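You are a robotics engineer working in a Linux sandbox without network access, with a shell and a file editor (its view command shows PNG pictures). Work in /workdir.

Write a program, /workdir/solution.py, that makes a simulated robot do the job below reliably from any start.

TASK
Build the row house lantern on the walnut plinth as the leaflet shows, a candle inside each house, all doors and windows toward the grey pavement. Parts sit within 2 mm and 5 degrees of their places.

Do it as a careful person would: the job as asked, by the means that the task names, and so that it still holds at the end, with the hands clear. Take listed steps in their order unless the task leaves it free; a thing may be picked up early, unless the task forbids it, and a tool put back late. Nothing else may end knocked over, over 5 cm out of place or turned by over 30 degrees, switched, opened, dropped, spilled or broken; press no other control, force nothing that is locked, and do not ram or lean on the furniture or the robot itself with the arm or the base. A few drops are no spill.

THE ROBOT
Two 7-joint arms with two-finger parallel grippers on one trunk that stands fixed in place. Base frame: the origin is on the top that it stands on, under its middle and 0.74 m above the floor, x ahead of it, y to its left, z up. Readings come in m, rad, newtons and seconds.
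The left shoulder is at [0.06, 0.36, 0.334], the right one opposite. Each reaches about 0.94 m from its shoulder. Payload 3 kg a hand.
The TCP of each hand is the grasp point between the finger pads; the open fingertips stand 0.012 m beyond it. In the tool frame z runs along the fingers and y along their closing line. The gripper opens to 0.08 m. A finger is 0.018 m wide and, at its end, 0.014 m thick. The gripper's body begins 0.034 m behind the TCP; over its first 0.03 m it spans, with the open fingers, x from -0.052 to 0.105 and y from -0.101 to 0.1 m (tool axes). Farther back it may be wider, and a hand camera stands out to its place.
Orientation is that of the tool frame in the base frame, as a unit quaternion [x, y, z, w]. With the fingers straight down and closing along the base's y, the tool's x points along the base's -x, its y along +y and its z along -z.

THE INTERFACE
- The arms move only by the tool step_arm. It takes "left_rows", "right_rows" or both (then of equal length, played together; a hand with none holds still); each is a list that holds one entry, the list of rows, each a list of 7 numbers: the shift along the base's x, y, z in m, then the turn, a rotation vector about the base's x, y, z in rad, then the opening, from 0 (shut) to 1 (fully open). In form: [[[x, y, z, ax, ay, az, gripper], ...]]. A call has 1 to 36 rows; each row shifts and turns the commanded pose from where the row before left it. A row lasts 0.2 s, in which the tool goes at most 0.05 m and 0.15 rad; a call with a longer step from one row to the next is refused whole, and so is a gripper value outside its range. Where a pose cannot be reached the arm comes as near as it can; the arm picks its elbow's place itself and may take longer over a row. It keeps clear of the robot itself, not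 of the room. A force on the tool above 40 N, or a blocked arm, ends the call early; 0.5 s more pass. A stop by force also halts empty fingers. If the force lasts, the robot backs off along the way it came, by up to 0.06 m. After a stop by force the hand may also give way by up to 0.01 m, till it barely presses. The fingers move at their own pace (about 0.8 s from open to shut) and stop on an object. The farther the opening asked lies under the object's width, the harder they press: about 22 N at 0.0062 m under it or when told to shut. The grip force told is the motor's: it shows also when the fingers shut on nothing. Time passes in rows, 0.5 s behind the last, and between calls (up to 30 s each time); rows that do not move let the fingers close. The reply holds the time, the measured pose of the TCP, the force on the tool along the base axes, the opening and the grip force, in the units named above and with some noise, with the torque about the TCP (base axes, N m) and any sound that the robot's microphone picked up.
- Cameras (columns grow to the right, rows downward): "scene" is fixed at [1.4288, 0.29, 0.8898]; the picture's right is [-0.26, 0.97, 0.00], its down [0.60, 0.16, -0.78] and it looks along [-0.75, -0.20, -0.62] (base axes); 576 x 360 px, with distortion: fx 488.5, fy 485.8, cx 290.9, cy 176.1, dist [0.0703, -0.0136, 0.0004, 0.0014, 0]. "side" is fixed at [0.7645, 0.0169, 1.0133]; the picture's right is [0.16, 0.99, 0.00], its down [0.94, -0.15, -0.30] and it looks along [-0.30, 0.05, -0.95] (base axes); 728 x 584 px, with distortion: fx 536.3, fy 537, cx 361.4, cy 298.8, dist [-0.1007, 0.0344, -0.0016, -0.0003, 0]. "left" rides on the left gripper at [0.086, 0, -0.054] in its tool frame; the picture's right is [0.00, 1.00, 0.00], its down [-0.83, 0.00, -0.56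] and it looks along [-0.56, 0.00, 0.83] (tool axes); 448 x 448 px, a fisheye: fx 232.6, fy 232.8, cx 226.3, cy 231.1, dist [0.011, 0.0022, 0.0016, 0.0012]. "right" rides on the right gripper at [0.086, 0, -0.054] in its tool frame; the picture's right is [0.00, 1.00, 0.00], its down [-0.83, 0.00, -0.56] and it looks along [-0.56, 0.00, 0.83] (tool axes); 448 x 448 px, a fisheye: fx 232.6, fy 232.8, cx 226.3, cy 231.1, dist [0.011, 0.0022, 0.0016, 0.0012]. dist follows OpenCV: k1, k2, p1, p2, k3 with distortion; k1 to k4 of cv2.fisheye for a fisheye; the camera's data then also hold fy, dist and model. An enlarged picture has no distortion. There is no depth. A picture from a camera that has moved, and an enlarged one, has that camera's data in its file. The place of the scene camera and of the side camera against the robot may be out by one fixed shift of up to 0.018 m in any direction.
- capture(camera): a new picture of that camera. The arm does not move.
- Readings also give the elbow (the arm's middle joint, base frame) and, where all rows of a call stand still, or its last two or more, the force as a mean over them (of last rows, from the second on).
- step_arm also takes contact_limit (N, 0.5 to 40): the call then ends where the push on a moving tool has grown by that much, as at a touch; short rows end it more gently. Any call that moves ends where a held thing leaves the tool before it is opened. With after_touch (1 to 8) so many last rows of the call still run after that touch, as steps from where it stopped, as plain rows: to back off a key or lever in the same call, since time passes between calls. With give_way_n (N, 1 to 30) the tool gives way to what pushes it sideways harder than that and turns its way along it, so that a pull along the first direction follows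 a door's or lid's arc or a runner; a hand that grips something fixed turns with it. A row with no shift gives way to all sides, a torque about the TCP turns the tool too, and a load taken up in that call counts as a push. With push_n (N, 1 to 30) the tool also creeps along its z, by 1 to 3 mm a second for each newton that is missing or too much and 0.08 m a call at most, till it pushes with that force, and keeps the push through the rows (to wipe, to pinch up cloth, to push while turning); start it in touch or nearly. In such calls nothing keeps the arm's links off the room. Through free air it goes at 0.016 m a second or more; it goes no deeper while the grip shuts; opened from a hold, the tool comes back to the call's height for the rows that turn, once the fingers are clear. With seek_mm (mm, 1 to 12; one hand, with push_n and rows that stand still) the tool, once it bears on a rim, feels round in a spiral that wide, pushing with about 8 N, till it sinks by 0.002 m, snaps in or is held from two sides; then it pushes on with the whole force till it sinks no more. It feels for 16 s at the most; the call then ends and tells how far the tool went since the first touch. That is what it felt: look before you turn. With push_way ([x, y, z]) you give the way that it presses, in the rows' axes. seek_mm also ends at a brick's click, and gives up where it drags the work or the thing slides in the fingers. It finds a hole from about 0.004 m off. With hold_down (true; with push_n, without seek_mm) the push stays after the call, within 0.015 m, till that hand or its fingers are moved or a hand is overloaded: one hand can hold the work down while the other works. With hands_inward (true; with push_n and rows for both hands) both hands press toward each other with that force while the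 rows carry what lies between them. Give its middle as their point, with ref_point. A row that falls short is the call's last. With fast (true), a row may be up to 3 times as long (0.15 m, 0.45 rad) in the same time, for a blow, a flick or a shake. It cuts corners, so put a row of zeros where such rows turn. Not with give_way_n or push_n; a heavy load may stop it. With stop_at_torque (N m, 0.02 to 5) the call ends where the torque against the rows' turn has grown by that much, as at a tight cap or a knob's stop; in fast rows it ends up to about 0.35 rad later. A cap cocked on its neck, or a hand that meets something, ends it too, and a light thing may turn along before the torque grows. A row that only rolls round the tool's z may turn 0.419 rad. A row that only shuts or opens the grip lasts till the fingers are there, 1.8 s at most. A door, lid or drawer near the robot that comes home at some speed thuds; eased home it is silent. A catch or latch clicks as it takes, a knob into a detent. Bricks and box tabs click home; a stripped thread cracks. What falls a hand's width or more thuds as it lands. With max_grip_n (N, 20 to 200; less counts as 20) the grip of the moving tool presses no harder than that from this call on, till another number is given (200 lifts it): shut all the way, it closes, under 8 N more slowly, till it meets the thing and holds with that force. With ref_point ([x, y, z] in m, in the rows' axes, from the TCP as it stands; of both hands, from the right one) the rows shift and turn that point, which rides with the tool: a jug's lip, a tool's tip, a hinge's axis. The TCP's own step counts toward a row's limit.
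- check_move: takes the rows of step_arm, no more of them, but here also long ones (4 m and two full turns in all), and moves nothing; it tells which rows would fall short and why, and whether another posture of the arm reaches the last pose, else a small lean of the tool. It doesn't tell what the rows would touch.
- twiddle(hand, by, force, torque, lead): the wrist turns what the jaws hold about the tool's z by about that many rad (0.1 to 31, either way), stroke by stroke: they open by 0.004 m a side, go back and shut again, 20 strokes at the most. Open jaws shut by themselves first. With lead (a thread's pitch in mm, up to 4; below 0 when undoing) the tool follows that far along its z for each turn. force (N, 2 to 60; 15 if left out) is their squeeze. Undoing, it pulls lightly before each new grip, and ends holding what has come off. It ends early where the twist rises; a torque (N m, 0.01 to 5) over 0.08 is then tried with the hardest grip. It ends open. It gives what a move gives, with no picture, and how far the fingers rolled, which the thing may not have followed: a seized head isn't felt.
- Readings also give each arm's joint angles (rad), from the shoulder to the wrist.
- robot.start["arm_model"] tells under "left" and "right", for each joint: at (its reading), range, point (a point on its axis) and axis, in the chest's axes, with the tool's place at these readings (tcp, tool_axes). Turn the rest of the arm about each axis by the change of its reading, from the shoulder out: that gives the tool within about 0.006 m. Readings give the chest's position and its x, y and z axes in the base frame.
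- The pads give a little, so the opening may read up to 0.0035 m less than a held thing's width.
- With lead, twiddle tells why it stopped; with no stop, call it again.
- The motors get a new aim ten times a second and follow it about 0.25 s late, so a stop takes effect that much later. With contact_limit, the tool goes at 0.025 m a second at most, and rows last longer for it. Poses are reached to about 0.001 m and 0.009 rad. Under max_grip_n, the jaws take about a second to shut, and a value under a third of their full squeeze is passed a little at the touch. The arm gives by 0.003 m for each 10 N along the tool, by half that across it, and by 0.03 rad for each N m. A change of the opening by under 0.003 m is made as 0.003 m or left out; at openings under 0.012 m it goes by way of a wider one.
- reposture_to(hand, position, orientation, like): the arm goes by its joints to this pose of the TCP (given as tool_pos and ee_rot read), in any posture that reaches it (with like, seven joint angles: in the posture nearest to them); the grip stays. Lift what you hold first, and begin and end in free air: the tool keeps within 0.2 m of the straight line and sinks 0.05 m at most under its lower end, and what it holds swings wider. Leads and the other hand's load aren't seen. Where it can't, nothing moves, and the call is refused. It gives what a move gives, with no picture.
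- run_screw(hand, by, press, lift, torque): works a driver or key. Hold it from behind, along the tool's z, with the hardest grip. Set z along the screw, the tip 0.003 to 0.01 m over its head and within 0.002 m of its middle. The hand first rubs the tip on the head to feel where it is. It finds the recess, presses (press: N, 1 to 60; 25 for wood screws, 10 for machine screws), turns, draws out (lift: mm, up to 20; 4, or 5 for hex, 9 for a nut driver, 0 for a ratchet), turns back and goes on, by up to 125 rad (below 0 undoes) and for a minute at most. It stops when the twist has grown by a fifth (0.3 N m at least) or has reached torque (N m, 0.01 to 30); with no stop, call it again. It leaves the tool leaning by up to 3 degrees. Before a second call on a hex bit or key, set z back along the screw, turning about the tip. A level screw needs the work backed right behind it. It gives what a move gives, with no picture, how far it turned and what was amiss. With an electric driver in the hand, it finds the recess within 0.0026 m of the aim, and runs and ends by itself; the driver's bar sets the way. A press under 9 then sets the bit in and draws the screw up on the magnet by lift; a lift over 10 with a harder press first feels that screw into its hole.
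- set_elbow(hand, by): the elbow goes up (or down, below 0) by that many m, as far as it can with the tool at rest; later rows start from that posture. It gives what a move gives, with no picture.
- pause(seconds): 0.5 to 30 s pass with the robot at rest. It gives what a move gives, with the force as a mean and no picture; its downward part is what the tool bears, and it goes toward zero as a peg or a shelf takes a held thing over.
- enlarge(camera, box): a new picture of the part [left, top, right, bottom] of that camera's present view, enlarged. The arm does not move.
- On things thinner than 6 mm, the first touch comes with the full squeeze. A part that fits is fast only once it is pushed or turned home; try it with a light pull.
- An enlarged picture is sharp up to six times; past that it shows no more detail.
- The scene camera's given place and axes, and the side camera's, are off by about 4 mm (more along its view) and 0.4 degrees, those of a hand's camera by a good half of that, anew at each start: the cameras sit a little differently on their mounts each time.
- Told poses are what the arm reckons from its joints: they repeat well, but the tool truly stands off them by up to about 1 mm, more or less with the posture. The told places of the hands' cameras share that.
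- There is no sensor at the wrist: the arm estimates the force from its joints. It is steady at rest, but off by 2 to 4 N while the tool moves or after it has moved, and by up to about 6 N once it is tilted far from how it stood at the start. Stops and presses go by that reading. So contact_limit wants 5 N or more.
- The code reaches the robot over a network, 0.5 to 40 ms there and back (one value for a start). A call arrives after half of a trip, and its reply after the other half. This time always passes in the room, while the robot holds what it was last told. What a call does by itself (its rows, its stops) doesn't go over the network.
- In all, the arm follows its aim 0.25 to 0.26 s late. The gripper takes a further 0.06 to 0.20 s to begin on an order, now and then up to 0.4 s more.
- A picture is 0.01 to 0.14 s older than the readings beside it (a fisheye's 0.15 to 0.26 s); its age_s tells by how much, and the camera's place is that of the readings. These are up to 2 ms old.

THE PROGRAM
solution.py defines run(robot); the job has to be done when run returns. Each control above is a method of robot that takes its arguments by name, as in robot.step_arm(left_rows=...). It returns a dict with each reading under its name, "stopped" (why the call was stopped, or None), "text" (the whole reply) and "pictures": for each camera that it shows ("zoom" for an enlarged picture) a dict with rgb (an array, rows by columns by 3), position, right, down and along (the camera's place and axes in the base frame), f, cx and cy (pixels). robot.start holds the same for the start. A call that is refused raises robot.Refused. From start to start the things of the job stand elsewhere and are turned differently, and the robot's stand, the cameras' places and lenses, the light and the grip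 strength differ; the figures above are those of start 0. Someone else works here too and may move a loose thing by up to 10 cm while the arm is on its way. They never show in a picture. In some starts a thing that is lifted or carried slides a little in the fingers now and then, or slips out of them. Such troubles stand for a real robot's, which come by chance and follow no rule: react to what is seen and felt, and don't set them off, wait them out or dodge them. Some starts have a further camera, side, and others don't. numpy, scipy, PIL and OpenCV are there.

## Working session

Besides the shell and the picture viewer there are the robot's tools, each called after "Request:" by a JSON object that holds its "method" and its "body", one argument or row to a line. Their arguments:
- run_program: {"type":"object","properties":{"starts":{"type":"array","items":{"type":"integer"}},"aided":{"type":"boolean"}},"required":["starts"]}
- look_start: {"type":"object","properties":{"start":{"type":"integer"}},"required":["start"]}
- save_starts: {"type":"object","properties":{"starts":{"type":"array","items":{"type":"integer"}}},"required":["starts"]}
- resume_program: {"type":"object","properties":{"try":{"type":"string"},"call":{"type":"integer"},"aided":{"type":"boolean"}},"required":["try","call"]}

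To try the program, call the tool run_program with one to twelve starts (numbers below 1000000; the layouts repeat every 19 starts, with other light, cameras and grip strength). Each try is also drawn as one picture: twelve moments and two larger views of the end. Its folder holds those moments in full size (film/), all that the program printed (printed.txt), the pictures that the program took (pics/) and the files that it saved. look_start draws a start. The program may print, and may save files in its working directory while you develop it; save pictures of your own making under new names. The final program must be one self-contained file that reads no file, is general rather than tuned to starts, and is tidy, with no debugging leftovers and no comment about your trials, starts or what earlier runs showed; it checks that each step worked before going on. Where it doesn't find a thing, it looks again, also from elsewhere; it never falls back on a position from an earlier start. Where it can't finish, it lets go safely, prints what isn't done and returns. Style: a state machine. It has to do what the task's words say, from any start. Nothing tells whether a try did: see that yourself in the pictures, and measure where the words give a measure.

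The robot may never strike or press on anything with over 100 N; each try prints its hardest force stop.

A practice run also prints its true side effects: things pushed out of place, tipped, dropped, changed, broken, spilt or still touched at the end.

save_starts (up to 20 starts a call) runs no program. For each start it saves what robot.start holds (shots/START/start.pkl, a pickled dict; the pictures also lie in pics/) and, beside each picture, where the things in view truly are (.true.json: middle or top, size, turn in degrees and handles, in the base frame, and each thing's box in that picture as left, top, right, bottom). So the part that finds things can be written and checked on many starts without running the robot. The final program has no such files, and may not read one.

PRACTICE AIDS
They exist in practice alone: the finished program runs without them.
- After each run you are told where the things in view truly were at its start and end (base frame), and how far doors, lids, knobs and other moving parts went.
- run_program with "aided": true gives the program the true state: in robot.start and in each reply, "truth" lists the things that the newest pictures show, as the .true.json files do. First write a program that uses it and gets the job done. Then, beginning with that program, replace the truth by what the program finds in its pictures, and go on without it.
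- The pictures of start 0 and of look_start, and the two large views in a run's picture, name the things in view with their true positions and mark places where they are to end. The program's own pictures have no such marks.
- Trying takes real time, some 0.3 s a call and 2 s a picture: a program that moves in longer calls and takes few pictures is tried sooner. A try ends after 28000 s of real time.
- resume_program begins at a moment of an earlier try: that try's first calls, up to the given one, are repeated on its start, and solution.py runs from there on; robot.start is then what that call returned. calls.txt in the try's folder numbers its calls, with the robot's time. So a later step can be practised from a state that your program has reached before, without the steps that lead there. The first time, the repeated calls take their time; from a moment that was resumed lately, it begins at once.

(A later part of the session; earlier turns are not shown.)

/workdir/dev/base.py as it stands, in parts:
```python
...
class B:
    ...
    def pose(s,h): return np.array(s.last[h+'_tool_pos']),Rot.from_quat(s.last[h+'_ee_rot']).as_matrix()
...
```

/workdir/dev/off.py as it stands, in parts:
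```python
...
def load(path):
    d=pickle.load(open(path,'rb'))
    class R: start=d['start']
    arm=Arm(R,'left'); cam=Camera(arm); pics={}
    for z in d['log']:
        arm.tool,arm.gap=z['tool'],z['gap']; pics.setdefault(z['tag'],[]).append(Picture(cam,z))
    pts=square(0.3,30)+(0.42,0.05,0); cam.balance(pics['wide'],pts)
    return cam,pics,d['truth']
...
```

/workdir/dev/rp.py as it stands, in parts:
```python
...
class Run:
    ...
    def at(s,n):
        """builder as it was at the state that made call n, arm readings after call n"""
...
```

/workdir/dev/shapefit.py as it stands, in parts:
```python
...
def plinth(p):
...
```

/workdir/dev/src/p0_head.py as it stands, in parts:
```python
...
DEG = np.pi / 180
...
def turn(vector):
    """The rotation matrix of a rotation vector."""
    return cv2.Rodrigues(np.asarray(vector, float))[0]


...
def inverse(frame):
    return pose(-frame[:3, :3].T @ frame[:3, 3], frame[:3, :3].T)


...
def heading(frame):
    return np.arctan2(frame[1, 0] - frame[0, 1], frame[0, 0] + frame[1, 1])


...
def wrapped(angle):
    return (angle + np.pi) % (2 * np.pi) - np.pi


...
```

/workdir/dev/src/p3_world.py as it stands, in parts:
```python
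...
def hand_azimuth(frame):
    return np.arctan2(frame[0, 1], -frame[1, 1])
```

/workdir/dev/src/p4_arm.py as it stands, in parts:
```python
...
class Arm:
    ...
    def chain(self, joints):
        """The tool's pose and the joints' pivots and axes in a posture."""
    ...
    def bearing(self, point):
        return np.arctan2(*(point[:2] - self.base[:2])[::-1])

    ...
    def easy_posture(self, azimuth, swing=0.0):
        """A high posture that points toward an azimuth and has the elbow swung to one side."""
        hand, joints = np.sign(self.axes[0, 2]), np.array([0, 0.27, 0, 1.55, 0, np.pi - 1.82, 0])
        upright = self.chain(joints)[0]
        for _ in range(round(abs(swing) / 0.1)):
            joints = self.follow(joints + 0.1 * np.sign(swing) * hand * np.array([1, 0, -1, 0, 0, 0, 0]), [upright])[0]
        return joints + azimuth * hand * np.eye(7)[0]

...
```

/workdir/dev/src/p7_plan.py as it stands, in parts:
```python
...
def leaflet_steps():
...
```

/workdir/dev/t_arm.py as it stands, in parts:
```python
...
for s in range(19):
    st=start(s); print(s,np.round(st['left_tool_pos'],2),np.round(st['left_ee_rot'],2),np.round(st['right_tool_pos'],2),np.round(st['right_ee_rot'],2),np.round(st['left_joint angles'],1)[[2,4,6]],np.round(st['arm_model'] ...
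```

```bash
cd /workdir/dev/src; cat p1_mesh.py p6_find.py; cat ../rp.py ../fin.py ../build.py
```

```text
# ---------------------------------------------------------------- shapes

def loft(rings, paints):
    """A solid through anticlockwise rings (mm), closed at both ends.

    paints names the colour of each band between two rings, or of all; '-' is no set colour.
    """
    rings = np.array(rings, float) * MM
    paints = paints.split()
    return rings, paints * (len(rings) - 1) if len(paints) == 1 else paints


def boxy(profile, paints, x=0.0, y=0.0):
    """A loft of rectangles, each given as half width, half depth and height."""
    return loft([[(x + i * a, y + j * b, z) for i, j in ((1, -1), (1, 1), (-1, 1), (-1, -1))]
                 for a, b, z in profile], paints)


def block(xs, ys, zs, paint='-'):
    a, b = np.ptp(xs) / 2, np.ptp(ys) / 2
    return boxy([(0, 0, zs[0]), (a, b, zs[0]), (a, b, zs[1]), (0, 0, zs[1])], paint, np.mean(xs), np.mean(ys))


def circle(radius, sides):
    angles = np.arange(sides) * 2 * np.pi / sides
    return 2 * radius / (1 + np.cos(np.pi / sides)) * np.stack([np.cos(angles), np.sin(angles)], 1)


def lathed(profile, paints, x=0.0, y=0.0, sides=24):
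    """A loft of circles, each given as radius and height."""
    return loft([[(x + a, y + b, z) for a, b in circle(r, sides)] for r, z in profile], paints)


def patch(outline, paint):
    """A flat patch of paint that shows on the side from which its outline runs anticlockwise."""
    middle = [np.mean(outline, 0)] * len(outline)
    return loft([middle, outline, middle], '- ' + paint)


def prisms_of(rings):
    """Upright prisms that enclose a loft: centre, half sizes and the radius of the corners."""
    for lower, upper in zip(rings, rings[1:]):
        rise = upper[:, 2].min() - lower[:, 2].max()
        if rise < 1 * MM:
            continue
        steps = 1 + int(np.abs(upper - lower)[:, :2].max() / (7 * MM))
        for step in range(steps):
            points = np.concatenate([lower + (upper - lower) * (step + k) / steps for k in (0, 1)])
            half = np.ptp(points, axis=0) / 2
            yield [*(points.min(0) + half), *half, half[:2].min() if len(lower) > 4 else 0]


class Shape:
    """The faces, edges, colours and bulk of a thing.  Its origin is the middle of its foot."""

    def __init__(self, lofts, spacing=2 * MM, bulk=None):
        self.lofts, quads, paints, edges = lofts, [], [], []
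        for rings, bands in lofts:
            sides = rings.shape[1]
            after = np.roll(rings, -1, axis=1)
            quads.append(np.stack([rings[:-1], after[:-1], after[1:], rings[1:]], 2).reshape(-1, 4, 3))
            face = len(paints) + np.arange(len(bands) * sides).reshape(-1, sides)
            paints += [paint for paint in bands for _ in range(sides)]
            for i, j in itertools.product(range(len(bands)), range(sides)):
                edges.append((rings[i, j], rings[i + 1, j], face[i, j], face[i, j - 1]))
                if i:
                    edges.append((rings[i, j], after[i, j], face[i, j], face[i - 1, j]))
        self.quads = np.concatenate(quads)
        self.paints = np.array(paints)
        areas = np.cross(self.quads[:, 2] - self.quads[:, 0], self.quads[:, 3] - self.quads[:, 1]) / 2
        self.normals, self.areas = unit(areas), length(areas)
        self.vertices = np.unique(self.quads.reshape(-1, 3).round(6), axis=0)
        self.prisms = np.array([prism for rings, _ in bulk or lofts for prism in prisms_of(rings)])
        low, high = (self.prisms[:, :3] - self.prisms[:, 3:6]).min(0), (self.prisms[:, :3] + self.prisms[:, 3:6]).max(0)
        self.centre, self.half = (high + low) / 2, (high - low) / 2
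        self.radius = length(self.half)
        self.sample_edges(edges, spacing)
        self.sample_faces(2 * spacing)
        self.hull = np.concatenate([self.edge_points, self.skin])

    def sample_edges(self, edges, spacing):
        starts, ends, first, second = (np.array(column) for column in zip(*edges))
        bend = dots(self.normals[first], self.normals[second])
        spans = length(ends - starts)
        counts = ((bend < 0.9999) & (spans > 0.7 * MM)) * np.maximum(1, np.round(spans / spacing)).astype(int)
        edge = np.repeat(np.arange(len(counts)), counts)
        share = (np.concatenate([np.arange(n) for n in counts]) + 0.5) / counts[edge]
        self.edge_points = starts[edge] + share[:, None] * (ends - starts)[edge]
        self.edge_ways = unit(ends - starts)[edge]
        self.edge_spans = spans[edge] / counts[edge]
        self.edge_faces = np.stack([first, second], 1)[edge]
        self.edge_creased = (bend < np.cos(40 * DEG))[edge]

    def sample_faces(self, spacing):
        count = int(self.areas.sum() / spacing ** 2)
        steps = np.arange(count) + 0.5
        self.skin_faces = np.searchsorted(np.cumsum(self.areas), steps / count * self.areas.sum())
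        u, v = (0.1 + 0.8 * (steps * ratio % 1)[:, None] for ratio in (0.7548777, 0.5698403))
        a, b, c, d = self.quads[self.skin_faces].transpose(1, 0, 2)
        self.skin = (a + u * (b - a)) * (1 - v) + (d + u * (c - d)) * v

    def facing(self, eye):
        return dots(self.normals, eye - self.quads[:, 0]) > 1e-9

    def hides(self, eye, points):
        """Which points lie behind one of the faces, as seen from an eye."""
        front = self.facing(eye)
        corners, normals, rays = self.quads[front] - eye, self.normals[front], points - eye
        behind = rays @ normals.T < dots(normals, corners[:, 0]) - 0.05 * MM
        for fence in np.cross(corners, np.roll(corners, -1, axis=1)).transpose(1, 2, 0):
            behind &= rays @ fence <= 1e-16
        return behind.any(1)

    def edges_seen(self, eye):
        """The edge samples that show from an eye, as outline or as crease."""
        fronts = self.facing(eye)[self.edge_faces].sum(1)
        index = np.flatnonzero((fronts == 1) | (fronts == 2) & self.edge_creased)
        return index[~self.hides(eye, self.edge_points[index])]

    def skin_seen(self, eye):
        """The painted samples that show from an eye, and how squarely they face it."""
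        slant = dots(self.normals[self.skin_faces], unit(eye - self.skin))
        index = np.flatnonzero((slant > 0.15) & (self.paints[self.skin_faces] != '-'))
        index = index[~self.hides(eye, self.skin[index])]
        return index, slant[index]

    def crossed(self, eye, points):
        """Which lines of sight from an eye pass through the bulk on the way to their points."""
        rays = (points - eye)[:, None] + 1e-12
        centres, halves = self.prisms[:, :3] - eye, self.prisms[:, 3:6] - 0.5 * MM
        first, second = (centres - halves) / rays, (centres + halves) / rays
        enter, leave = np.minimum(first, second).max(2), np.maximum(first, second).min(2)
        return ((enter < leave) & (enter < 1) & (leave > 0)).any(1)

    def distance(self, points):
        """How far points lie outside the bulk; negative inside."""
        corner = self.prisms[:, 6]
        beyond = np.abs(points[:, None] - self.prisms[:, :3]) - self.prisms[:, 3:6]
        x, y, z = beyond[..., 0] + corner, beyond[..., 1] + corner, beyond[..., 2]
        flat = np.hypot(np.maximum(x, 0), np.maximum(y, 0)) + np.minimum(np.maximum(x, y), 0) - corner
        return (np.hypot(np.maximum(flat, 0), np.maximum(z, 0)) + np.minimum(np.maximum(flat, z), 0)).min(1)
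# ---------------------------------------------------------------- finding things

CERTAIN, SURE, LIKELY = 0.65, 0.5, 0.4


def look_alikes(kind):
    storeys = [GROUND.get(kind.paint), UPPER.get(kind.paint)]
    return storeys if kind in storeys else [kind]


def best_views(pictures, point, radius, covers, count=2):
    """The pictures that show most of a ball round a point."""
    ball = point + square(0.7 * radius, 2)
    shares = np.array([picture.shows(ball, covers).mean() for picture in pictures])
    return [pictures[i] for i in np.argsort(-shares, kind='stable')[:count] if shares[i] > max(0.2, shares.max() / 2)]


class Scene:
    """All that is known to stand on the table."""

    def __init__(self, fixtures):
        self.fixtures, self.things = fixtures, []

    def all(self, *kinds):
        return [thing for thing in self.things if thing.kind in kinds]

    def others(self, *things):
        return self.fixtures + [thing for thing in self.things if thing not in things]

    def floor(self, points):
        """The height of what a part would stand on at these points."""
        heights = np.zeros(points.shape[:-1])
        for thing in self.all(TRAY, PLINTH):
            inside = (np.abs(carry(inverse(thing.frame), points))[..., :2] < thing.shape.half[:2]).all(-1)
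            heights[inside] = (TRAY_FLOOR if thing.kind is TRAY else SLAB) * MM
        return heights

    def resting(self, kind, rotation, spot):
        """A thing of a kind that lies in this turn with its middle over a spot."""
        height = self.floor(spot) * bool(kind.pads) - (kind.shape.vertices @ rotation[2]).min()
        return Thing(kind.shape, pose([*(spot - rotation @ kind.shape.centre)[:2], height], rotation), kind)

    def spots(self, kind, pictures, covers, middle, reach):
        """The free spots near a middle where the pictures show a blob of a kind's paint, the likeliest first."""
        step = max(4 * MM, kind.shape.radius / 12)
        count = int(reach / step)
        grid = square(count * step, count) + (*middle[:2], 4 * MM + kind.shape.half[2] * (0.5 if kind is LEAFLET else 1.2))
        votes, views = np.zeros((2, len(grid)), np.float32)
        for picture in pictures:
            shown = picture.shows(grid, covers)
            if shown.any():
                votes[shown] += sample(picture.painted(kind.paint), picture.project(grid[shown])[0])
                views[shown] += 1
        share = (votes / np.maximum(views, 1)).reshape(2 * count + 1, -1)
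        near, far = (cv2.GaussianBlur(share, (0, 0), k * kind.shape.half[:2].max() / step) for k in (0.55, 1.4))
        heat = near - 0.9 * far
        peaks = np.flatnonzero((heat == cv2.dilate(heat, np.ones((5, 5)))) & (heat > 0.04))
        solids = [thing for thing in covers if thing.kind not in (TRAY, PLINTH)]
        return [spot for spot in grid[peaks[np.argsort(-heat.flat[peaks])]] if clearance(solids, spot[None]) > 6 * MM]

    def seek(self, kind, rest, spot, pictures, covers):
        """The best fit near a spot for a kind of thing in one of its rests, turned any way."""
        size, upright = kind.shape.radius, rest is kind.rests[0]
        steps = 1 if kind.spun and abs(rest[2, 2]) > 0.9 else 40 if size > 0.1 else 36 if upright else 24
        angles = np.arange(steps) * 2 * np.pi / steps
        reach = max(0.6 * size, 16 * MM)
        shifts = square(reach, 7)
        shifts[:, 2] = (self.floor(spot + shifts) - self.floor(spot)) * bool(kind.pads)
        frames = [self.resting(kind, turn(angle * Z) @ rest, spot).frame for angle in angles]
        thing = sweep(Thing(kind.shape, frames[0], kind), frames, shifts, pictures, covers, reach / 11)
        return self.readings([kind], [0], thing, pictures, covers, reach / 4)[0]

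    def readings(self, kinds, angles, thing, pictures, covers, reach=5 * MM):
        """The fits of a thing when read as each kind and turned by each angle, the best first."""
        fits = []
        for kind, angle in itertools.product(kinds, angles):
            rival = self.resting(kind, thing.frame[:3, :3] @ turn(angle * Z), thing.centre)
            firmness = STANDING if kind is LEAFLET or lean(rival.frame) < 2 * DEG else TUMBLED
            fits.append(Fit.of(settle(rival, pictures, covers, reach, firmness), pictures, covers))
        return sorted(fits, key=lambda fit: -fit.evidence)

    def examine(self, kind, rests, spot, pictures, covers):
        """The best fit near a spot among a kind's rests, its look-alikes and its four sides."""
        fit = max((self.seek(kind, rest, spot, pictures, covers) for rest in rests), key=lambda fit: fit.evidence)
        if kind.spun or kind is LEAFLET or fit.edges < 0.6 * LIKELY:
            return fit
        angles = np.arange(2 if kind is TRAY else 4) * np.pi / 2
        best, second, *_ = self.readings(look_alikes(kind), angles, fit.thing, pictures, covers)
        best.lead = best.evidence - second.evidence
        return best

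    def search(self, kind, rests, pictures, middle, reach, wanted):
        """Adds up to so many things that look like a kind and are not yet known."""
        spots, doubtful = self.spots(kind, pictures, self.others(), middle, reach)[:wanted + 7], []
        wanted += len(self.things)
        for spot in spots:
            views = best_views(pictures, spot, kind.shape.radius, self.others(), 2 if kind.pads else 3)
            if views and len(self.things) < wanted:
                fit = self.examine(kind, rests, spot, views, self.others())
                self.admit(fit) if fit.edges > SURE else doubtful.append(fit)
        for fit in sorted(doubtful, key=lambda fit: -fit.edges):
            if len(self.things) < wanted and fit.edges > LIKELY:
                self.admit(fit)

    def recheck(self, things, pictures, bar=LIKELY):
        """Forgets those of the things that pictures no longer show in their places."""
        for thing in things:
            covers = self.others(thing)
            views = best_views(pictures, thing.centre, thing.shape.radius, covers)
            if views and Fit.of(settle(thing, views, covers, 3 * MM), views, covers).edges < bar:
                self.things.remove(thing)

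    def admit(self, fit):
        """Takes a fit for a thing if it is well seen and stands clear of the known ones."""
        thing = fit.thing
        if fit.seen > 3 * thing.shape.radius and fit.paint > (0.3 if thing.kind.pads else 0.1):
            solids = [other for other in self.things if other.kind is not TRAY or not thing.kind.pads]
            if clearance(solids, carry(thing.frame, thing.shape.hull[::3])) > -3.5 * MM:
                self.things.append(thing)

    def free_spots(self, part, near, count=4):
        """Level spots between the trays and the plinth where a part has most room, close to a point."""
        corners = np.concatenate([carry(thing.frame, thing.shape.vertices) for thing in self.all(TRAY, PLINTH)])
        outline = cv2.convexHull(np.float32(corners[:, :2]))
        grid = square(0.4, 20) + near * (1, 1, 0)
        grid = grid[[cv2.pointPolygonTest(outline, point[:2].tolist(), True) > 30 * MM for point in grid]]
        heights = self.floor(grid[:, None] + square(part.shape.radius + 10 * MM, 2))
        grid = grid[(np.ptp(heights, axis=1) == 0) & (heights[:, 0] < SLAB * MM)]
        room = np.min([thing.distance(grid + 15 * MM * Z, 0.12) for thing in self.others(part) if thing.kind is not TRAY], 0)
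        spots = []
        for i in np.argsort(0.2 * length(grid - near) - room):
            if room[i] > part.shape.radius + 15 * MM and all(length(grid[i] - spot) > 0.09 for spot in spots):
                spots.append(grid[i])
        return spots[:count]
"""replay helper: rebuild the program's state at a call of a run"""
from off import *
for f in sorted(glob.glob('/workdir/dev/src/p8*.py')): exec(compile(open(f).read(),f,'exec'))
K={k.name:k for k in list(KINDS.values())+[TRAY,LEAFLET,PLINTH]}
def ortho_frame(f):
    U,_,V=np.linalg.svd(f[:3,:3]); return pose(f[:3,3],U@V)
class Run:
    def __init__(s,name):
        s.dir='/workdir/runs/'+name; s.d=pickle.load(open(s.dir+'/calls.pkl','rb')); s.log=s.d['log']; s.snaps=s.d['snaps']
        files=sorted(glob.glob(s.dir+'/pics/*_zoom.png'),key=lambda f:int(f.split('/')[-1].split('_')[0]))
        s.files=dict(zip([i+1 for i,l in enumerate(s.log) if l[0]=='enlarge' and isinstance(l[2],dict)],files))
    def at(s,n):
        """builder as it was at the state that made call n, arm readings after call n"""
        class R: start=s.d['start']; Refused=RuntimeError; check_move=staticmethod(lambda **k:{'text':''})
        b=Builder(R); sn=[x for x in s.snaps if x['n']<n][-1]; b.snap=sn
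        b.scene.things=[Thing(K[k].shape,ortho_frame(f),K[k]) for k,_,f in sn['things']]
        b.plinth=(b.scene.all(PLINTH) or [None])[0]
        b.placed={b.steps[i]:b.scene.things[j] for i,j in sn['placed'].items()}
        b.step=None if sn['step'] is None else b.steps[sn['step']]
        rep=[c for _,_,c,_ in s.log[:n] if isinstance(c,dict) and 'left_tool_pos' in c][-1]
        for a in b.arms:
            a.read(rep); c=b.cameras[a]; c.error,c.gains=sn['cams'][a.name]
        b.arm=b.arms[0]
        if sn['load']: k=K[sn['load'][0]]; b.arm.load=Thing(k.shape,sn['load'][1],k)
        b.truth=([c['truth'] for _,_,c,_ in s.log[:n] if isinstance(c,dict) and c.get('truth')] or [None])[-1]
        return b
    def pic(s,n,b=None):
        b=b or s.at(n); name,kw,c,_=s.log[n-1]; d=dict(c['pictures']['zoom']); d['rgb']=cv2.imread(s.files[n])[:,:,::-1].copy()
        a=b.arms[kw['camera']=='right']; return b,Picture(b.cameras[a],d)
from rp import *
def table(truth):
    P=from_truth([t for t in truth if t['name']=='walnut plinth'][0]).frame; P[2,3]=0; out=[]
    for st in leaflet_steps():
        c=[t for t in truth if KINDS.get(t['name']) is st.kind]
        if not c: continue
        goal=(P@st.place)[:3,3]; t=min(c,key=lambda t:length(np.array(t['centre'])-goal-st.kind.shape.centre[2]*Z))
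        d=(np.array(t['centre'])-goal)@P[:3,:3]*1e3
        out.append('%s(%.1f %.1f z%.1f y%.0f)'%(''.join(w[0] for w in st.kind.name.split()),d[0],d[1],d[2],0 if st.kind.spun else wrapped(t['yaw']*DEG-heading(P))/DEG))
    return ' '.join(out)
if __name__=='__main__':
    for a in sys.argv[1:]:
        name,n=a.split(':'); print(name,table(Run(name).at(int(n)).truth))
import sys,glob
parts=sys.argv[1:] or sorted(glob.glob('/workdir/dev/src/p*.py'))
open('/workdir/solution.py','w').write('\n\n\n'.join(open(p).read().strip('\n') for p in parts)+'\n')
```

```bash
cd /workdir; ls runs | tail -8; for r in runs/019*; do echo $r; grep -E "^(MEASURE|calibrate)" $r/printed.txt; grep -E "trim" $r/printed.txt | tr -d '\n' | sed 's/    trim//g'; echo; done; cat dev/x_trim.py | head -40; cat dev/off.py
```

```text
017_start0
018_start12
018_start15
018_start6
019_start15
019_start2
019_start4
019_start5
runs/019_start15
calibrate>TAKE_STOCK n57 t57 real59 cpu2 [-1.6 -1.1 -1.8] [ 0.21 -0.05 -0.01]
MEASURE 8 views; camera [0.3 1.2 0.6] [ 0.24 -0.08  0.14]
 [0.  0.7 0.3] [0.1 0.  0.6] [ 0.5 -0.   0.6] [ 0.2 -0.1  0.3] [-0.3 -0.1  0.7] [ 0.1 -0.3  0.4] [-0.  -0.3  0.3] [-0.2  0.3  0.9] [-0.3 -0.1  0.3] [0.  0.3 0.4] [ 0.   0.6 -0.1] [ 0.6 -0.6  0.3] [-0.4 -0.   1.1] [-0.2 -0.1  0.7] [0.1 0.2 0.6] [-0.1 -0.3  0.4] [-0.  -0.1  0.6]
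runs/019_start2
calibrate>TAKE_STOCK n57 t58 real61 cpu2 [-0.6 -0.6  0.9] [-0.16  0.22  0.18]
MEASURE 8 views; camera [-0.2  1.4  0.1] [ 0.16 -0.01 -0.  ]
 [-0.3  0.1  0.6] [ 0.1 -0.1  0.9] [-0.3  0.   0.2] [0.  0.1 0.6] [ 0.2 -0.2  0.8] [-0.4  0.5  0.7] [-0.1  0.3  0.6] [-0.4  0.3  0.4] [ 0.2 -0.1  0.6] [-0.2  0.1  0.7] [-0.1 -0.3  1.4] [ 0.2 -0.4  0.1] [-0.5  0.6  0.7] [0.5 0.3 0.8] [-0.2 -0.2  0.8] [0.2 0.2 0.5] [ 0.3 -0.2  0.1] [ 0.1 -0.1  0.9] [-0.   0.2  2. ] [ 0.3 -0.   0.7]
runs/019_start4
calibrate>TAKE_STOCK n56 t54 real62 cpu2 [-0.4 -1.9 -4.3] [-0.12 -0.01  0.04]
MEASURE 8 views; camera [0.1 0.9 0.5] [ 0.32 -0.05 -0.06]
 [-0.5 -0.6  0.5] [ 0.2 -0.   0.6] [0.1 0.1 0.8] [-0.2  0.2  0.6] [-0.  -0.   0.6] [-0.2 -0.3  0.4] [0.2 0.2 1.1] [ 0.6 -0.4  0.5] [0.  0.1 0.5] [0.2 0.1 0.3] [0.3 0.1 0.7] [-0.3 -0.4  0.6] [ 0.2 -0.   0.8] [-0.1 -0.   1.1] [-0.3  0.1  0.5] [ 0.2 -0.3  0.8] [ 0.2 -0.   1.2]
runs/019_start5
calibrate>TAKE_STOCK n56 t57 real60 cpu2 [-0.4 -2.7 -2.2] [-0.26  0.13 -0.03]
MEASURE 8 views; camera [-0.4  1.   0.3] [0.14 0.11 0.15]
 [-0.  -0.2  0.7] [-0.   0.2  0.3] [-0.  -0.1  0.5] [-0.2  0.2  0.7] [-0.2 -0.8  0.5] [ 0.  -0.1  0.4] [ 0.2 -0.   0.5] [-0.   0.3  0.4] [-0.2 -0.   0.8] [ 0.3 -0.6  0.8] [-0.1 -0.2  0.7] [-0.4 -0.2  0.1] [ 0.2 -0.3  0.6] [-0.3 -0.6  0.3] [-0.5  0.4  0.3] [-0.1 -0.2 -0. ] [0.  0.2 1.1]
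def run(robot):
    np.set_printoptions(precision=2,suppress=True,linewidth=200)
    Arm(robot,'right').stand(-110*DEG); L=Arm(robot,'left'); rng=np.random.default_rng(0)
    L.drive(glide(L.tool,pose((.5,.1,.27),L.tool[:3,:3])))
    for k in range(12):
        t=pose((.5+rng.uniform(-.05,.05),-.03+rng.uniform(-.05,.05),.15),hand_turn(rng.uniform(-1,.5)))
        L.drive(L.route(L.joints,L.tool,shifted(t,.05*Z),[MAST],.08).poses); L.play(L.rows(glide(L.tool,t,shift=10*MM)),contact_limit=7)
        out=[(L.tool-t)[:2,3]*1e3]
        gain=(1,.6)[k%2]
        for i in range(5):
            row=[*(gain*(t-L.tool)[:2,3]),0,0,0,0,1]
            L.play([row] if k<6 else [row,[0]*6+[1],[0]*6+[1]]); out.append((L.tool-t)[:2,3]*1e3)
        L.grip(.07); out.append((L.tool-t)[:2,3]*1e3); L.order=.08
        print(gain,*out)
"""offline: rebuild Picture objects from a log.pkl"""
from util import *
import sys,time
_loadsample=None
for f in sorted(glob.glob('/workdir/dev/src/p[0-7]*.py')): exec(compile(open(f).read(),f,'exec'))
KINDS={'walnut plinth':PLINTH,'battery candle':CANDLE,'chimney pot':CHIMNEY,'gable roof piece':GABLE,'flat roof piece':FLAT,'mansard roof piece':MANSARD,'model tree':TREE}
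for c in COLOURS: KINDS[c+' ground floor piece']=GROUND[c]; KINDS[c+' upper floor piece']=UPPER[c]
def from_truth(t):
    k=KINDS[t['name']]; c=np.array(t['centre']); yaw=t['yaw']*DEG
    z=0.005 if c[2]-k.shape.half[2]>0.0025 else 0
    return Thing(k.shape,pose((c[0],c[1],z),turn(Z*yaw)),k)
def load(path):
    d=pickle.load(open(path,'rb'))
    class R: start=d['start']
    arm=Arm(R,'left'); cam=Camera(arm); pics={}
    for z in d['log']:
        arm.tool,arm.gap=z['tool'],z['gap']; pics.setdefault(z['tag'],[]).append(Picture(cam,z))
    pts=square(0.3,30)+(0.42,0.05,0); cam.balance(pics['wide'],pts)
    return cam,pics,d['truth']
def draw(pic,things,z=1,covers=None):
    im=cv2.resize(np.clip(pic.balanced,0,255).astype(np.uint8),None,fx=z,fy=z)
    for t in things:
        o=Outline.of(t,pic,(lambda p:pic.frames(p)) if t in pic.hand else (lambda p:pic.shows(p,[c for c in (things if covers is None else covers) if c is not t and c not in pic.hand])))
        for u in (pic.project(o.points)[0]+.5)*z-.5: cv2.circle(im,tuple(int(round(v*8)) for v in u),5,(0,255,255),-1,cv2.LINE_AA,3)
    return im[::-1,::-1]
LOGS=sorted(glob.glob('/workdir/runs/00[89]*/log.pkl'))
```

```bash
cd /workdir/dev; cat > t_time.py <<'E'
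import pickle,sys,glob,collections
for r in sys.argv[1:]:
    d=pickle.load(open('/workdir/runs/'+r+'/calls.pkl','rb')); c=collections.Counter(); n=collections.Counter()
    for name,kw,rep,t in d['log']: c[name]+=t; n[name]+=1
    last=[l for l in open('/workdir/runs/'+r+'/printed.txt') if ' real' in l][-1]
    print(r,{k:(n[k],round(v)) for k,v in c.items()},'sum',round(sum(c.values())),last[:60])
E
python3 t_time.py $(ls ../runs | grep ^019)
```

```text
019_start15 {'step_arm': (325, 840), 'reposture_to': (7, 26), 'check_move': (188, 79), 'pause': (106, 100), 'enlarge': (180, 130)} sum 1176 choose>FINISH n770 t949 real1513 cpu0 == the tree of panel 8
019_start2 {'step_arm': (320, 742), 'reposture_to': (5, 13), 'check_move': (184, 82), 'pause': (102, 89), 'enlarge': (164, 118)} sum 1045 choose>FINISH n739 t862 real1162 cpu0 == the tree of panel 8
019_start4 {'step_arm': (293, 761), 'reposture_to': (5, 13), 'check_move': (200, 89), 'pause': (111, 102), 'enlarge': (170, 128)} sum 1093 choose>FINISH n743 t920 real1206 cpu0 == the tree of panel 8
019_start5 {'step_arm': (289, 694), 'reposture_to': (4, 10), 'check_move': (166, 69), 'pause': (94, 84), 'enlarge': (149, 113)} sum 970 choose>FINISH n665 t762 real1041 cpu0 == the tree of panel 8
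```

```bash
cd /workdir/dev; cat > t_rel.py <<'E'
from rp import *
np.set_printoptions(precision=2,suppress=True,linewidth=200)
allv=[]
for name in sys.argv[1:]:
    r=Run(name)
    for a,b in zip(r.snaps,r.snaps[1:]):
        if a['state']=='release' and b['state']=='verify':
            P=[np.array(r.log[i][2]['left_tool_pos']) for i in range(a['n']-1,b['n'])]
            fr=b['things'][b['placed'][b['step']]][2]; goal=(fr@inverse(a['load'][1]))[:3,3]
            print(b['step'],' '.join('(%.1f %.1f)'%tuple((p-goal)[:2]*1e3) for p in P))
            allv.append([(P[-2]-goal)[:2]*1e3,(P[-1]-goal)[:2]*1e3])
allv=np.array(allv); print(allv.std(0),(allv[:,1]-allv[:,0]).std(0))
E
python3 t_rel.py 019_start2 019_start4 | tail -40
```

```text
0 (0.5 0.5) (0.6 0.5) (-0.4 0.1) (-0.3 0.1) (0.1 -0.4)
1 (0.1 -0.1) (0.3 -0.2)
2 (-0.3 0.0) (-0.4 -0.1)
3 (-0.7 -0.0) (-0.6 -0.0) (0.6 0.1) (0.5 0.1) (-0.5 0.1) (0.0 0.1) (-0.1 -0.0)
4 (0.2 -0.2) (0.1 -0.1)
5 (-0.5 -0.3) (-0.4 -0.4) (0.5 -0.1) (0.5 -0.2) (0.2 0.5) (-0.4 0.5) (-0.4 0.5)
6 (-0.1 0.3) (-0.1 0.3)
7 (-0.4 0.4) (-0.5 0.4) (-0.3 -0.6) (0.5 -0.2) (0.5 -0.2) (-0.4 0.3) (-0.4 0.3)
8 (-0.6 -0.2) (0.2 -0.1) (0.2 -0.1)
9 (-0.2 0.1) (-0.2 0.1)
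10 (-0.1 -0.3) (-0.1 -0.5)
11 (0.2 -0.4) (0.2 -0.4) (-0.1 0.4) (-0.1 0.4) (-0.1 0.4) (0.2 -0.4) (0.1 -0.4)
12 (-0.0 0.6) (-0.0 0.6) (0.6 -0.1) (0.6 -0.1) (-0.4 -0.4) (-0.5 0.6) (-0.6 0.6)
13 (0.3 0.3) (0.3 0.3) (0.3 0.3) (-0.5 -0.1) (-0.4 -0.1) (0.5 0.3) (0.4 0.3)
14 (-0.2 -0.3) (-0.2 -0.3) (-0.2 -0.2) (-0.5 0.7)
14 (-0.2 0.5) (-0.1 0.6) (0.2 0.2) (0.2 0.2)
14 (-0.5 0.0) (-0.4 0.1) (-0.4 0.1) (-0.4 0.1) (0.6 0.4) (0.3 -0.2) (0.3 -0.1)
14 (0.1 -0.1) (0.1 -0.1)
15 (0.5 0.4) (-0.0 0.2) (-1.1 -0.2)
16 (0.6 0.2) (0.6 0.2) (0.3 -0.0) (-0.7 -0.4)
0 (0.5 -0.4) (0.5 -0.4) (0.1 0.9) (-0.2 -0.6) (0.1 0.8) (-0.5 -0.6) (-0.5 -0.5)
1 (-0.3 -0.2) (0.6 0.3) (0.2 -0.0) (0.2 -0.0)
2 (0.1 0.1) (0.1 0.1)
3 (-0.2 0.2) (-0.1 0.1)
4 (-0.0 -0.0) (-0.2 0.3)
5 (-0.2 -0.3) (-0.2 -0.3)
6 (0.2 0.2) (0.3 0.2)
7 (-0.3 -0.5) (-0.3 -0.5) (-0.5 0.4) (0.2 0.6) (0.6 -0.4) (0.6 -0.4) (-0.2 0.0)
8 (0.0 0.1) (0.0 0.2)
9 (0.2 0.1) (0.2 0.0)
10 (0.4 0.1) (0.3 0.1) (0.4 0.1)
11 (0.7 -0.0) (-0.3 -0.3) (-0.2 -0.3) (-0.2 -0.3) (0.3 0.8) (-0.3 -0.4) (0.1 -0.2)
12 (0.2 -0.0) (0.2 -0.0)
13 (-0.1 -0.0) (-0.2 -0.2)
14 (-0.3 0.1) (-0.3 0.1)
15 (0.2 -0.3) (0.2 -0.3)
16 (-0.7 0.4) (-0.7 0.4) (0.2 -0.0) (0.2 -0.0)
[[0.27 0.25]
 [0.34 0.28]] [0.3  0.22]
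```

```bash
cd /workdir/dev; cat > t_rel2.py <<'E'
from rp import *
np.set_printoptions(precision=2,suppress=True,linewidth=200)
allv=[]
for name in sys.argv[1:]:
    r=Run(name); steps=leaflet_steps(); off={}
    L=[l.split() for l in open(r.dir+'/printed.txt') if l.startswith('OFF')]
    for i,l in zip(range(3,17),L): off[i]=np.array([float(x) for x in l[-5:-2]])
    rel={}
    for a,b in zip(r.snaps,r.snaps[1:]):
        if a['state']=='release' and b['state']=='verify':
            rep=r.log[b['n']-2][2]; tool=pose(rep['left_tool_pos'],Rotation.from_quat(rep['left_ee_rot']).as_matrix())
            fr=b['things'][b['placed'][b['step']]][2]; goal=(fr@inverse(a['load'][1]))[:3,3]
            P=[t[2] for t in b['things'] if t[1]][0]
            rel[b['step']]=(tool,(tool[:3,3]-goal)@P[:3,:3]*1e3,P,(inverse(P@steps[b['step']].place)@fr)[:3,3]*1e3)
    print(name)
    for i in off:
        s=steps[i]; under=off[steps.index(s.support)] if s.support else 0*off[i]
        tool,err,P,aim=rel[i]; az=hand_azimuth(tool)-heading(P); j=off[i]-under-err
        h=turn(-az*Z)@j
        print('%-34s az%5.0f tilt%4.0f off %s joint-err %s hand %s'%(s,wrapped(az)/DEG,np.arcsin(tool[2,0])/DEG,off[i][:2],j[:2],h[:2]),'aim',aim[:2])
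        if not s.kind.spun: allv.append([*h[:2],*j[:2]])
allv=np.array(allv); print(allv.mean(0),allv.std(0))
E
python3 t_rel2.py 019_start2 019_start4 019_start5 019_start15
```

```text
019_start2
the red ground floor of panel 3    az    0 tilt  -1 off [-0.1  0.1] joint-err [-0.09  0.04] hand [-0.09  0.04] aim [-0. -0.]
the teal ground floor of panel 3   az    0 tilt -10 off [-0.1  0.1] joint-err [-0.3   0.26] hand [-0.3   0.26] aim [ 0.01 -0.  ]
the yellow ground floor of panel 3 az  180 tilt  -0 off [-0.4  0.5] joint-err [0.11 0.12] hand [-0.11 -0.12] aim [0.02 0.  ]
the red upper floor of panel 4     az    0 tilt   0 off [-0.4 -0. ] joint-err [-0.12 -0.38] hand [-0.12 -0.38] aim [0.11 0.02]
the teal upper floor of panel 4    az    0 tilt  -0 off [-0.5  0.5] joint-err [0.08 0.15] hand [0.08 0.15] aim [ 0.16 -0.03]
the yellow upper floor of panel 4  az   -0 tilt   0 off [0.3 0.1] joint-err [ 0.47 -0.37] hand [ 0.48 -0.36] aim [-0.46  0.03]
the teal upper floor of panel 5    az  180 tilt  60 off [-1.1  1.2] joint-err [-0.43  0.64] hand [ 0.43 -0.64] aim [-0.13  0.07]
the gable roof of panel 6          az    0 tilt  -4 off [ 0.3 -0.3] joint-err [ 0.74 -0.02] hand [ 0.74 -0.03] aim [0.03 0.07]
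the mansard roof of panel 6        az   -0 tilt  -0 off [0.7 0. ] joint-err [0.16 0.28] hand [0.16 0.28] aim [-0.02  0.03]
the flat roof of panel 6           az   -0 tilt  -0 off [-1.3  1.6] joint-err [ 0.41 -0.05] hand [ 0.41 -0.05] aim [-0.29  0.03]
the chimney pot of panel 7         az  -13 tilt   0 off [1.2 0.1] joint-err [ 0.04 -0.31] hand [ 0.12 -0.3 ] aim [ 0.95 -0.27]
the chimney pot of panel 7         az  -25 tilt  10 off [-1.4  1.2] joint-err [-0.2 -0.3] hand [-0.06 -0.36] aim [-1.14  1.32]
the tree of panel 8                az   35 tilt  20 off [-0.   0.3] joint-err [0.06 0.09] hand [0.1  0.04] aim [ 0.03 -0.  ]
the tree of panel 8                az  -13 tilt -30 off [-0.6  0.5] joint-err [-0.89  0.49] hand [-0.98  0.28] aim [-0.07 -0.  ]
019_start4
the red ground floor of panel 3    az  180 tilt  -0 off [ 0.3 -0.1] joint-err [ 0.07 -0.24] hand [-0.07  0.24] aim [ 0. -0.]
the teal ground floor of panel 3   az   -0 tilt -10 off [-0.3 -0.5] joint-err [-0.29 -0.51] hand [-0.29 -0.51] aim [-0.02 -0.  ]
the yellow ground floor of panel 3 az    0 tilt   0 off [-0.2  0. ] joint-err [-0.03 -0.25] hand [-0.03 -0.25] aim [0. 0.]
the red upper floor of panel 4     az   -0 tilt   0 off [ 0.3 -0.1] joint-err [-0.13  0.27] hand [-0.14  0.27] aim [0.06 0.01]
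the teal upper floor of panel 4    az    0 tilt  -0 off [0.2 0.1] joint-err [1.11 1.01] hand [1.11 1.01] aim [ 0.04 -0.05]
the yellow upper floor of panel 4  az    0 tilt  -0 off [ 0.1 -0.3] joint-err [ 0.19 -0.22] hand [ 0.19 -0.22] aim [-0.    0.08]
the teal upper floor of panel 5    az -180 tilt  40 off [ 0.3 -0.2] joint-err [ 0.08 -0.08] hand [-0.08  0.08] aim [ 0.31 -0.02]
the gable roof of panel 6          az  180 tilt  -0 off [ 0.2 -0.5] joint-err [-0.06 -0.05] hand [0.06 0.05] aim [ 0.21 -0.11]
the mansard roof of panel 6        az    0 tilt  -0 off [ 0.1 -0.5] joint-err [ 0.27 -0.62] hand [ 0.27 -0.62] aim [ 0.13 -0.03]
the flat roof of panel 6           az -180 tilt  -0 off [0.7 0.4] joint-err [0.52 0.78] hand [-0.52 -0.78] aim [ 0.06 -0.1 ]
the chimney pot of panel 7         az -162 tilt  -0 off [ 0.4 -0.6] joint-err [ 0.27 -0.23] hand [-0.18  0.3 ] aim [ 0.18 -0.65]
the chimney pot of panel 7         az -162 tilt  10 off [1.2 0.5] joint-err [ 0.28 -0.14] hand [-0.22  0.22] aim [0.31 0.1 ]
the tree of panel 8                az -162 tilt -30 off [0.8 0.1] joint-err [1.12 0.13] hand [-1.1   0.22] aim [0.   0.06]
the tree of panel 8                az  -30 tilt -30 off [-1.  -0.4] joint-err [-0.87 -0.21] hand [-0.65 -0.62] aim [-0.21  0.38]
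019_start5
the red ground floor of panel 3    az    0 tilt   0 off [-0.3  0.1] joint-err [-0.04  0.16] hand [-0.04  0.16] aim [0.03 0.01]
the teal ground floor of panel 3   az    0 tilt -10 off [-0.   0.1] joint-err [-0.65  0.6 ] hand [-0.65  0.61] aim [0.01 0.  ]
the yellow ground floor of panel 3 az   -0 tilt   1 off [-0.   0.2] joint-err [-0.14  0.21] hand [-0.14  0.21] aim [ 0.03 -0.  ]
the red upper floor of panel 4     az    0 tilt  -0 off [-0.3  0.1] joint-err [-0.09 -0.13] hand [-0.09 -0.13] aim [0.08 0.  ]
the teal upper floor of panel 4    az    0 tilt   0 off [-0.   0.4] joint-err [0.31 0.2 ] hand [0.31 0.2 ] aim [ 0.34 -0.18]
the yellow upper floor of panel 4  az   -0 tilt  -0 off [0.2 0.5] joint-err [0.28 0.51] hand [0.28 0.51] aim [0.1  0.02]
the teal upper floor of panel 5    az  -90 tilt -20 off [-0.   0.3] joint-err [-0.65 -0.14] hand [ 0.14 -0.65] aim [0.12 0.08]
the gable roof of panel 6          az -180 tilt   0 off [-0.2 -0.1] joint-err [-0.05 -0.04] hand [0.05 0.04] aim [0.02 0.15]
the mansard roof of panel 6        az   -0 tilt   0 off [-0.2  0.6] joint-err [-0.4  0.5] hand [-0.4   0.49] aim [-0.01  0.13]
the flat roof of panel 6           az    0 tilt   0 off [-0.1  0.4] joint-err [-0.43  0.08] hand [-0.43  0.09] aim [0.11 0.05]
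the chimney pot of panel 7         az   18 tilt  -0 off [0.3 0.1] joint-err [0.1  0.01] hand [ 0.1  -0.02] aim [0.52 0.39]
the chimney pot of panel 7         az   -6 tilt   0 off [-0.7  0.5] joint-err [-0.05  0.37] hand [-0.08  0.37] aim [0.51 0.13]
the tree of panel 8                az   29 tilt  30 off [ 0.5 -0.1] joint-err [0.38 0.02] hand [ 0.34 -0.17] aim [-0.02  0.02]
the tree of panel 8                az    6 tilt -30 off [-0.9  0.6] joint-err [-0.71  0.51] hand [-0.66  0.58] aim [-0.09  0.01]
019_start15
the red ground floor of panel 3    az    0 tilt   0 off [0.1 0.2] joint-err [-0.01  0.  ] hand [-0.01  0.  ] aim [0. 0.]
the teal ground floor of panel 3   az   -0 tilt -10 off [-0.2 -0.5] joint-err [-0.21 -0.15] hand [-0.21 -0.15] aim [0.01 0.  ]
the yellow ground floor of panel 3 az   -0 tilt   0 off [0.2 0. ] joint-err [-0.16 -0.01] hand [-0.16 -0.01] aim [0.04 0.  ]
the red upper floor of panel 4     az   -0 tilt   0 off [-0.2  0.3] joint-err [-0.62  0.22] hand [-0.62  0.22] aim [0.13 0.04]
the teal upper floor of panel 4    az   -0 tilt   0 off [-0.4  0. ] joint-err [0.11 0.63] hand [0.11 0.63] aim [-0.01 -0.09]
the yellow upper floor of panel 4  az   -0 tilt   0 off [-0.  -0.2] joint-err [-0.18  0.1 ] hand [-0.18  0.1 ] aim [0.15 0.01]
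the teal upper floor of panel 5    az  -90 tilt -10 off [-1.1  0.1] joint-err [-0.39 -0.01] hand [ 0.01 -0.39] aim [-0.06 -0.08]
the gable roof of panel 6          az  180 tilt  -0 off [-0.6 -0.1] joint-err [ 0.15 -0.58] hand [-0.15  0.58] aim [0.01 0.06]
the mansard roof of panel 6        az   -0 tilt  -0 off [0.3 0.2] joint-err [-0.4  -0.03] hand [-0.4  -0.03] aim [-0.03 -0.09]
the flat roof of panel 6           az    0 tilt   0 off [-1.4  0.1] joint-err [-0.22  0.35] hand [-0.22  0.35] aim [-0.1   0.03]
the chimney pot of panel 7         az   28 tilt  -0 off [0.2 0.2] joint-err [-0.11  0.25] hand [0.02 0.27] aim [0.69 0.22]
the chimney pot of panel 7         az   40 tilt  60 off [-1.6  0.4] joint-err [-0.06  0.17] hand [0.07 0.17] aim [-0.32 -0.32]
the tree of panel 8                az  172 tilt -30 off [ 0.2 -0.6] joint-err [ 0.13 -0.58] hand [-0.21  0.55] aim [ 0.06 -0.03]
the tree of panel 8                az  148 tilt  30 off [-0.7 -0.1] joint-err [-0.94  0.02] hand [0.81 0.48] aim [0.05 0.03]
[-0.02  0.03 -0.03  0.08] [0.34 0.38 0.36 0.36]
```

```bash
cd /workdir/dev; cat > t_q.py <<'E'
from rp import *
np.set_printoptions(precision=2,suppress=True,linewidth=200)
r=Run('019_start2'); b=r.at(100); a=b.arm
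print(a.limits, a.zero); t=a.chain(a.easy_posture(0))[0]; print(t,hand_azimuth(t)/DEG, heading(b.plinth.frame)/DEG, a.bearing(b.plinth.centre)/DEG)
for l in r.log[-60:]:
    if l[0]=='enlarge':
        c=l[2]; tool=pose(c['left_tool_pos'],Rotation.from_quat(c['left_ee_rot']).as_matrix()); print(round(c['time']),round(hand_azimuth(tool)/DEG),round(np.arcsin(tool[2,0])/DEG),tool[:3,3],np.array(c['left_joint angles']))
E
python3 t_q.py; grep -h "Setback" ../runs/019*/printed.txt | sort | uniq -c
```

```text
[[-2.86  2.86]
 [-1.73  1.73]
 [-2.86  2.86]
 [ 0.52  3.04]
 [-2.86  2.86]
 [-0.58  3.12]
 [-3.65  2.08]] [ 0.07  0.03  0.01  2.28 -0.    0.83  0.09]
[[-1.   -0.    0.    0.7 ]
 [-0.    1.   -0.    0.36]
 [-0.   -0.   -1.    0.39]
 [ 0.    0.    0.    1.  ]] -179.99574058421294 -11.030890195392372 -39.9422679634838
      1 Setback with the candle of panel 2: the fingers do not hold it
      1 Setback with the candle of panel 2: the part has gone
      1 Setback with the chimney pot of panel 7: a part is set aside
      1 Setback with the chimney pot of panel 7: it is 2.0 mm and 0.0 degrees off
      1 Setback with the chimney pot of panel 7: it is 2.2 mm and 0.0 degrees off
      1 Setback with the chimney pot of panel 7: it is 2.8 mm and 0.0 degrees off
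      5 Setback with the chimney pot of panel 7: the grip no longer fits
      3 Setback with the teal upper floor of panel 5: the grip no longer fits
      2 Setback with the tree of panel 8: a part is set aside
      2 Setback with the tree of panel 8: it does not go down
      6 Setback with the tree of panel 8: there is no way downTraceback (most recent call last):
  File "/workdir/dev/t_q.py", line 7, in <module>
    c=l[2]; tool=pose(c['left_tool_pos'],Rotation.from_quat(c['left_ee_rot']).as_matrix()); print(round(c['time']),round(hand_azimuth(tool)/DEG),round(np.arcsin(tool[2,0])/DEG),tool[:3,3],np.array(c['left_joint angles']))
                      ~^^^^^^^^^^^^^^^^^
KeyError: 'left_tool_pos'
```

```bash
cd /workdir; grep -B6 "no longer fits" runs/019_start5/printed.txt | cut -c1-170 | head -30; grep -B5 "no longer fits" runs/019_start4/printed.txt | cut -c1-170| head -24;  grep -B5 "no longer fits" runs/019_start15/printed.txt | cut -c1-170| head -14
```

```text
    refit@521 chimney pot e0.87 p0.96 s132 moved [ 0.  -0.7  0. ] err 0.3 -0.8 y0.0
    mismatch 0.68 0.00 mm 0.0 deg [ 0.6 -0.3]
choose>INSPECT n521 t606 real820 cpu0 == the chimney pot of panel 7
    examine@525 chimney pot 1 e0.82 p0.77 s131 lead 999 lean 0 err 0.5 -1.1 y0.0
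plan>APPROACH n527 t612 real828 cpu1 left final=True az-48 tilt-10 gap23 at [0.003 0.    0.02 ]
    refit@531 chimney pot e0.84 p0.82 s112 moved [ 0.4 -0.8  0.1] err 0.8 -1.9 y0.0
Setback with the chimney pot of panel 7: the grip no longer fits
grasp>CHOOSE n531 t616 real832 cpu0 gap 22.8
choose>INSPECT n531 t616 real832 cpu0 == the chimney pot of panel 7
    examine@535 chimney pot 1 e0.82 p0.76 s127 lead 999 lean 0 err 0.5 -1.1 y0.0
plan>APPROACH n537 t620 real838 cpu1 left final=True az-48 tilt-10 gap23 at [0.003 0.    0.02 ]
    refit@541 chimney pot e0.84 p0.82 s112 moved [ 0.5 -1.1  0. ] err 1.0 -2.2 y0.0
Setback with the chimney pot of panel 7: the grip no longer fits
    mismatch 0.72 -0.00 mm 0.4 deg [ 0.7 -0.1]
choose>INSPECT n342 t402 real549 cpu0 == the teal upper floor of panel 5
    examine@346 teal upper floor 1 e0.82 p0.67 s1092 lead 69 lean 0 err 1.8 -0.3 y0.0
plan>APPROACH n350 t419 real572 cpu5 left final=True az-133 tilt60 gap64 at [-0.027  0.     0.019]
    refit@354 teal upper floor e0.82 p0.62 s890 moved [-1.9 -1.3  0.7] err -0.1 -1.7 y-0.0
Setback with the teal upper floor of panel 5: the grip no longer fits
grasp>CHOOSE n354 t427 real579 cpu0 gap 64.1
choose>INSPECT n354 t427 real579 cpu0 == the teal upper floor of panel 5
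    examine@359 teal upper floor 1 e0.82 p0.67 s1088 lead 75 lean 0 err 2.0 -0.5 y0.1
plan>APPROACH n361 t439 real594 cpu1 left final=True az-133 tilt30 gap64 at [ 0.003 -0.     0.036]
    refit@366 teal upper floor e0.86 p0.59 s860 moved [-2.1 -0.6 -0. ] err -0.2 -1.1 y0.0
Setback with the teal upper floor of panel 5: the grip no longer fits
grasp>CHOOSE n366 t451 real603 cpu0 gap 64.1
choose>INSPECT n366 t451 real603 cpu0 == the teal upper floor of panel 5
    examine@371 teal upper floor 1 e0.82 p0.67 s1087 lead 73 lean 0 err 2.1 -0.3 y0.1
plan>APPROACH n373 t462 real618 cpu1 left final=True az-133 tilt30 gap64 at [ 0.003 -0.     0.036]
    refit@378 teal upper floor e0.87 p0.60 s860 moved [-1.8 -0.8 -0.2] err 0.2 -1.1 y-0.0
Setback with the teal upper floor of panel 5: the grip no longer fits
--
    mismatch 0.80 0.00 mm 0.0 deg [ 0.5 -0.6]
choose>INSPECT n544 t702 real939 cpu0 == the chimney pot of panel 7
    examine@548 chimney pot 1 e0.85 p0.74 s133 lead 999 lean 0 err 1.5 0.1 y0.0
plan>APPROACH n550 t707 real946 cpu1 left final=True az72 tilt0 gap28 at [0.   0.   0.02]
    refit@554 chimney pot e0.91 p0.77 s131 moved [-1.2  1.3 -0.1] err 0.3 1.3 y0.0
```

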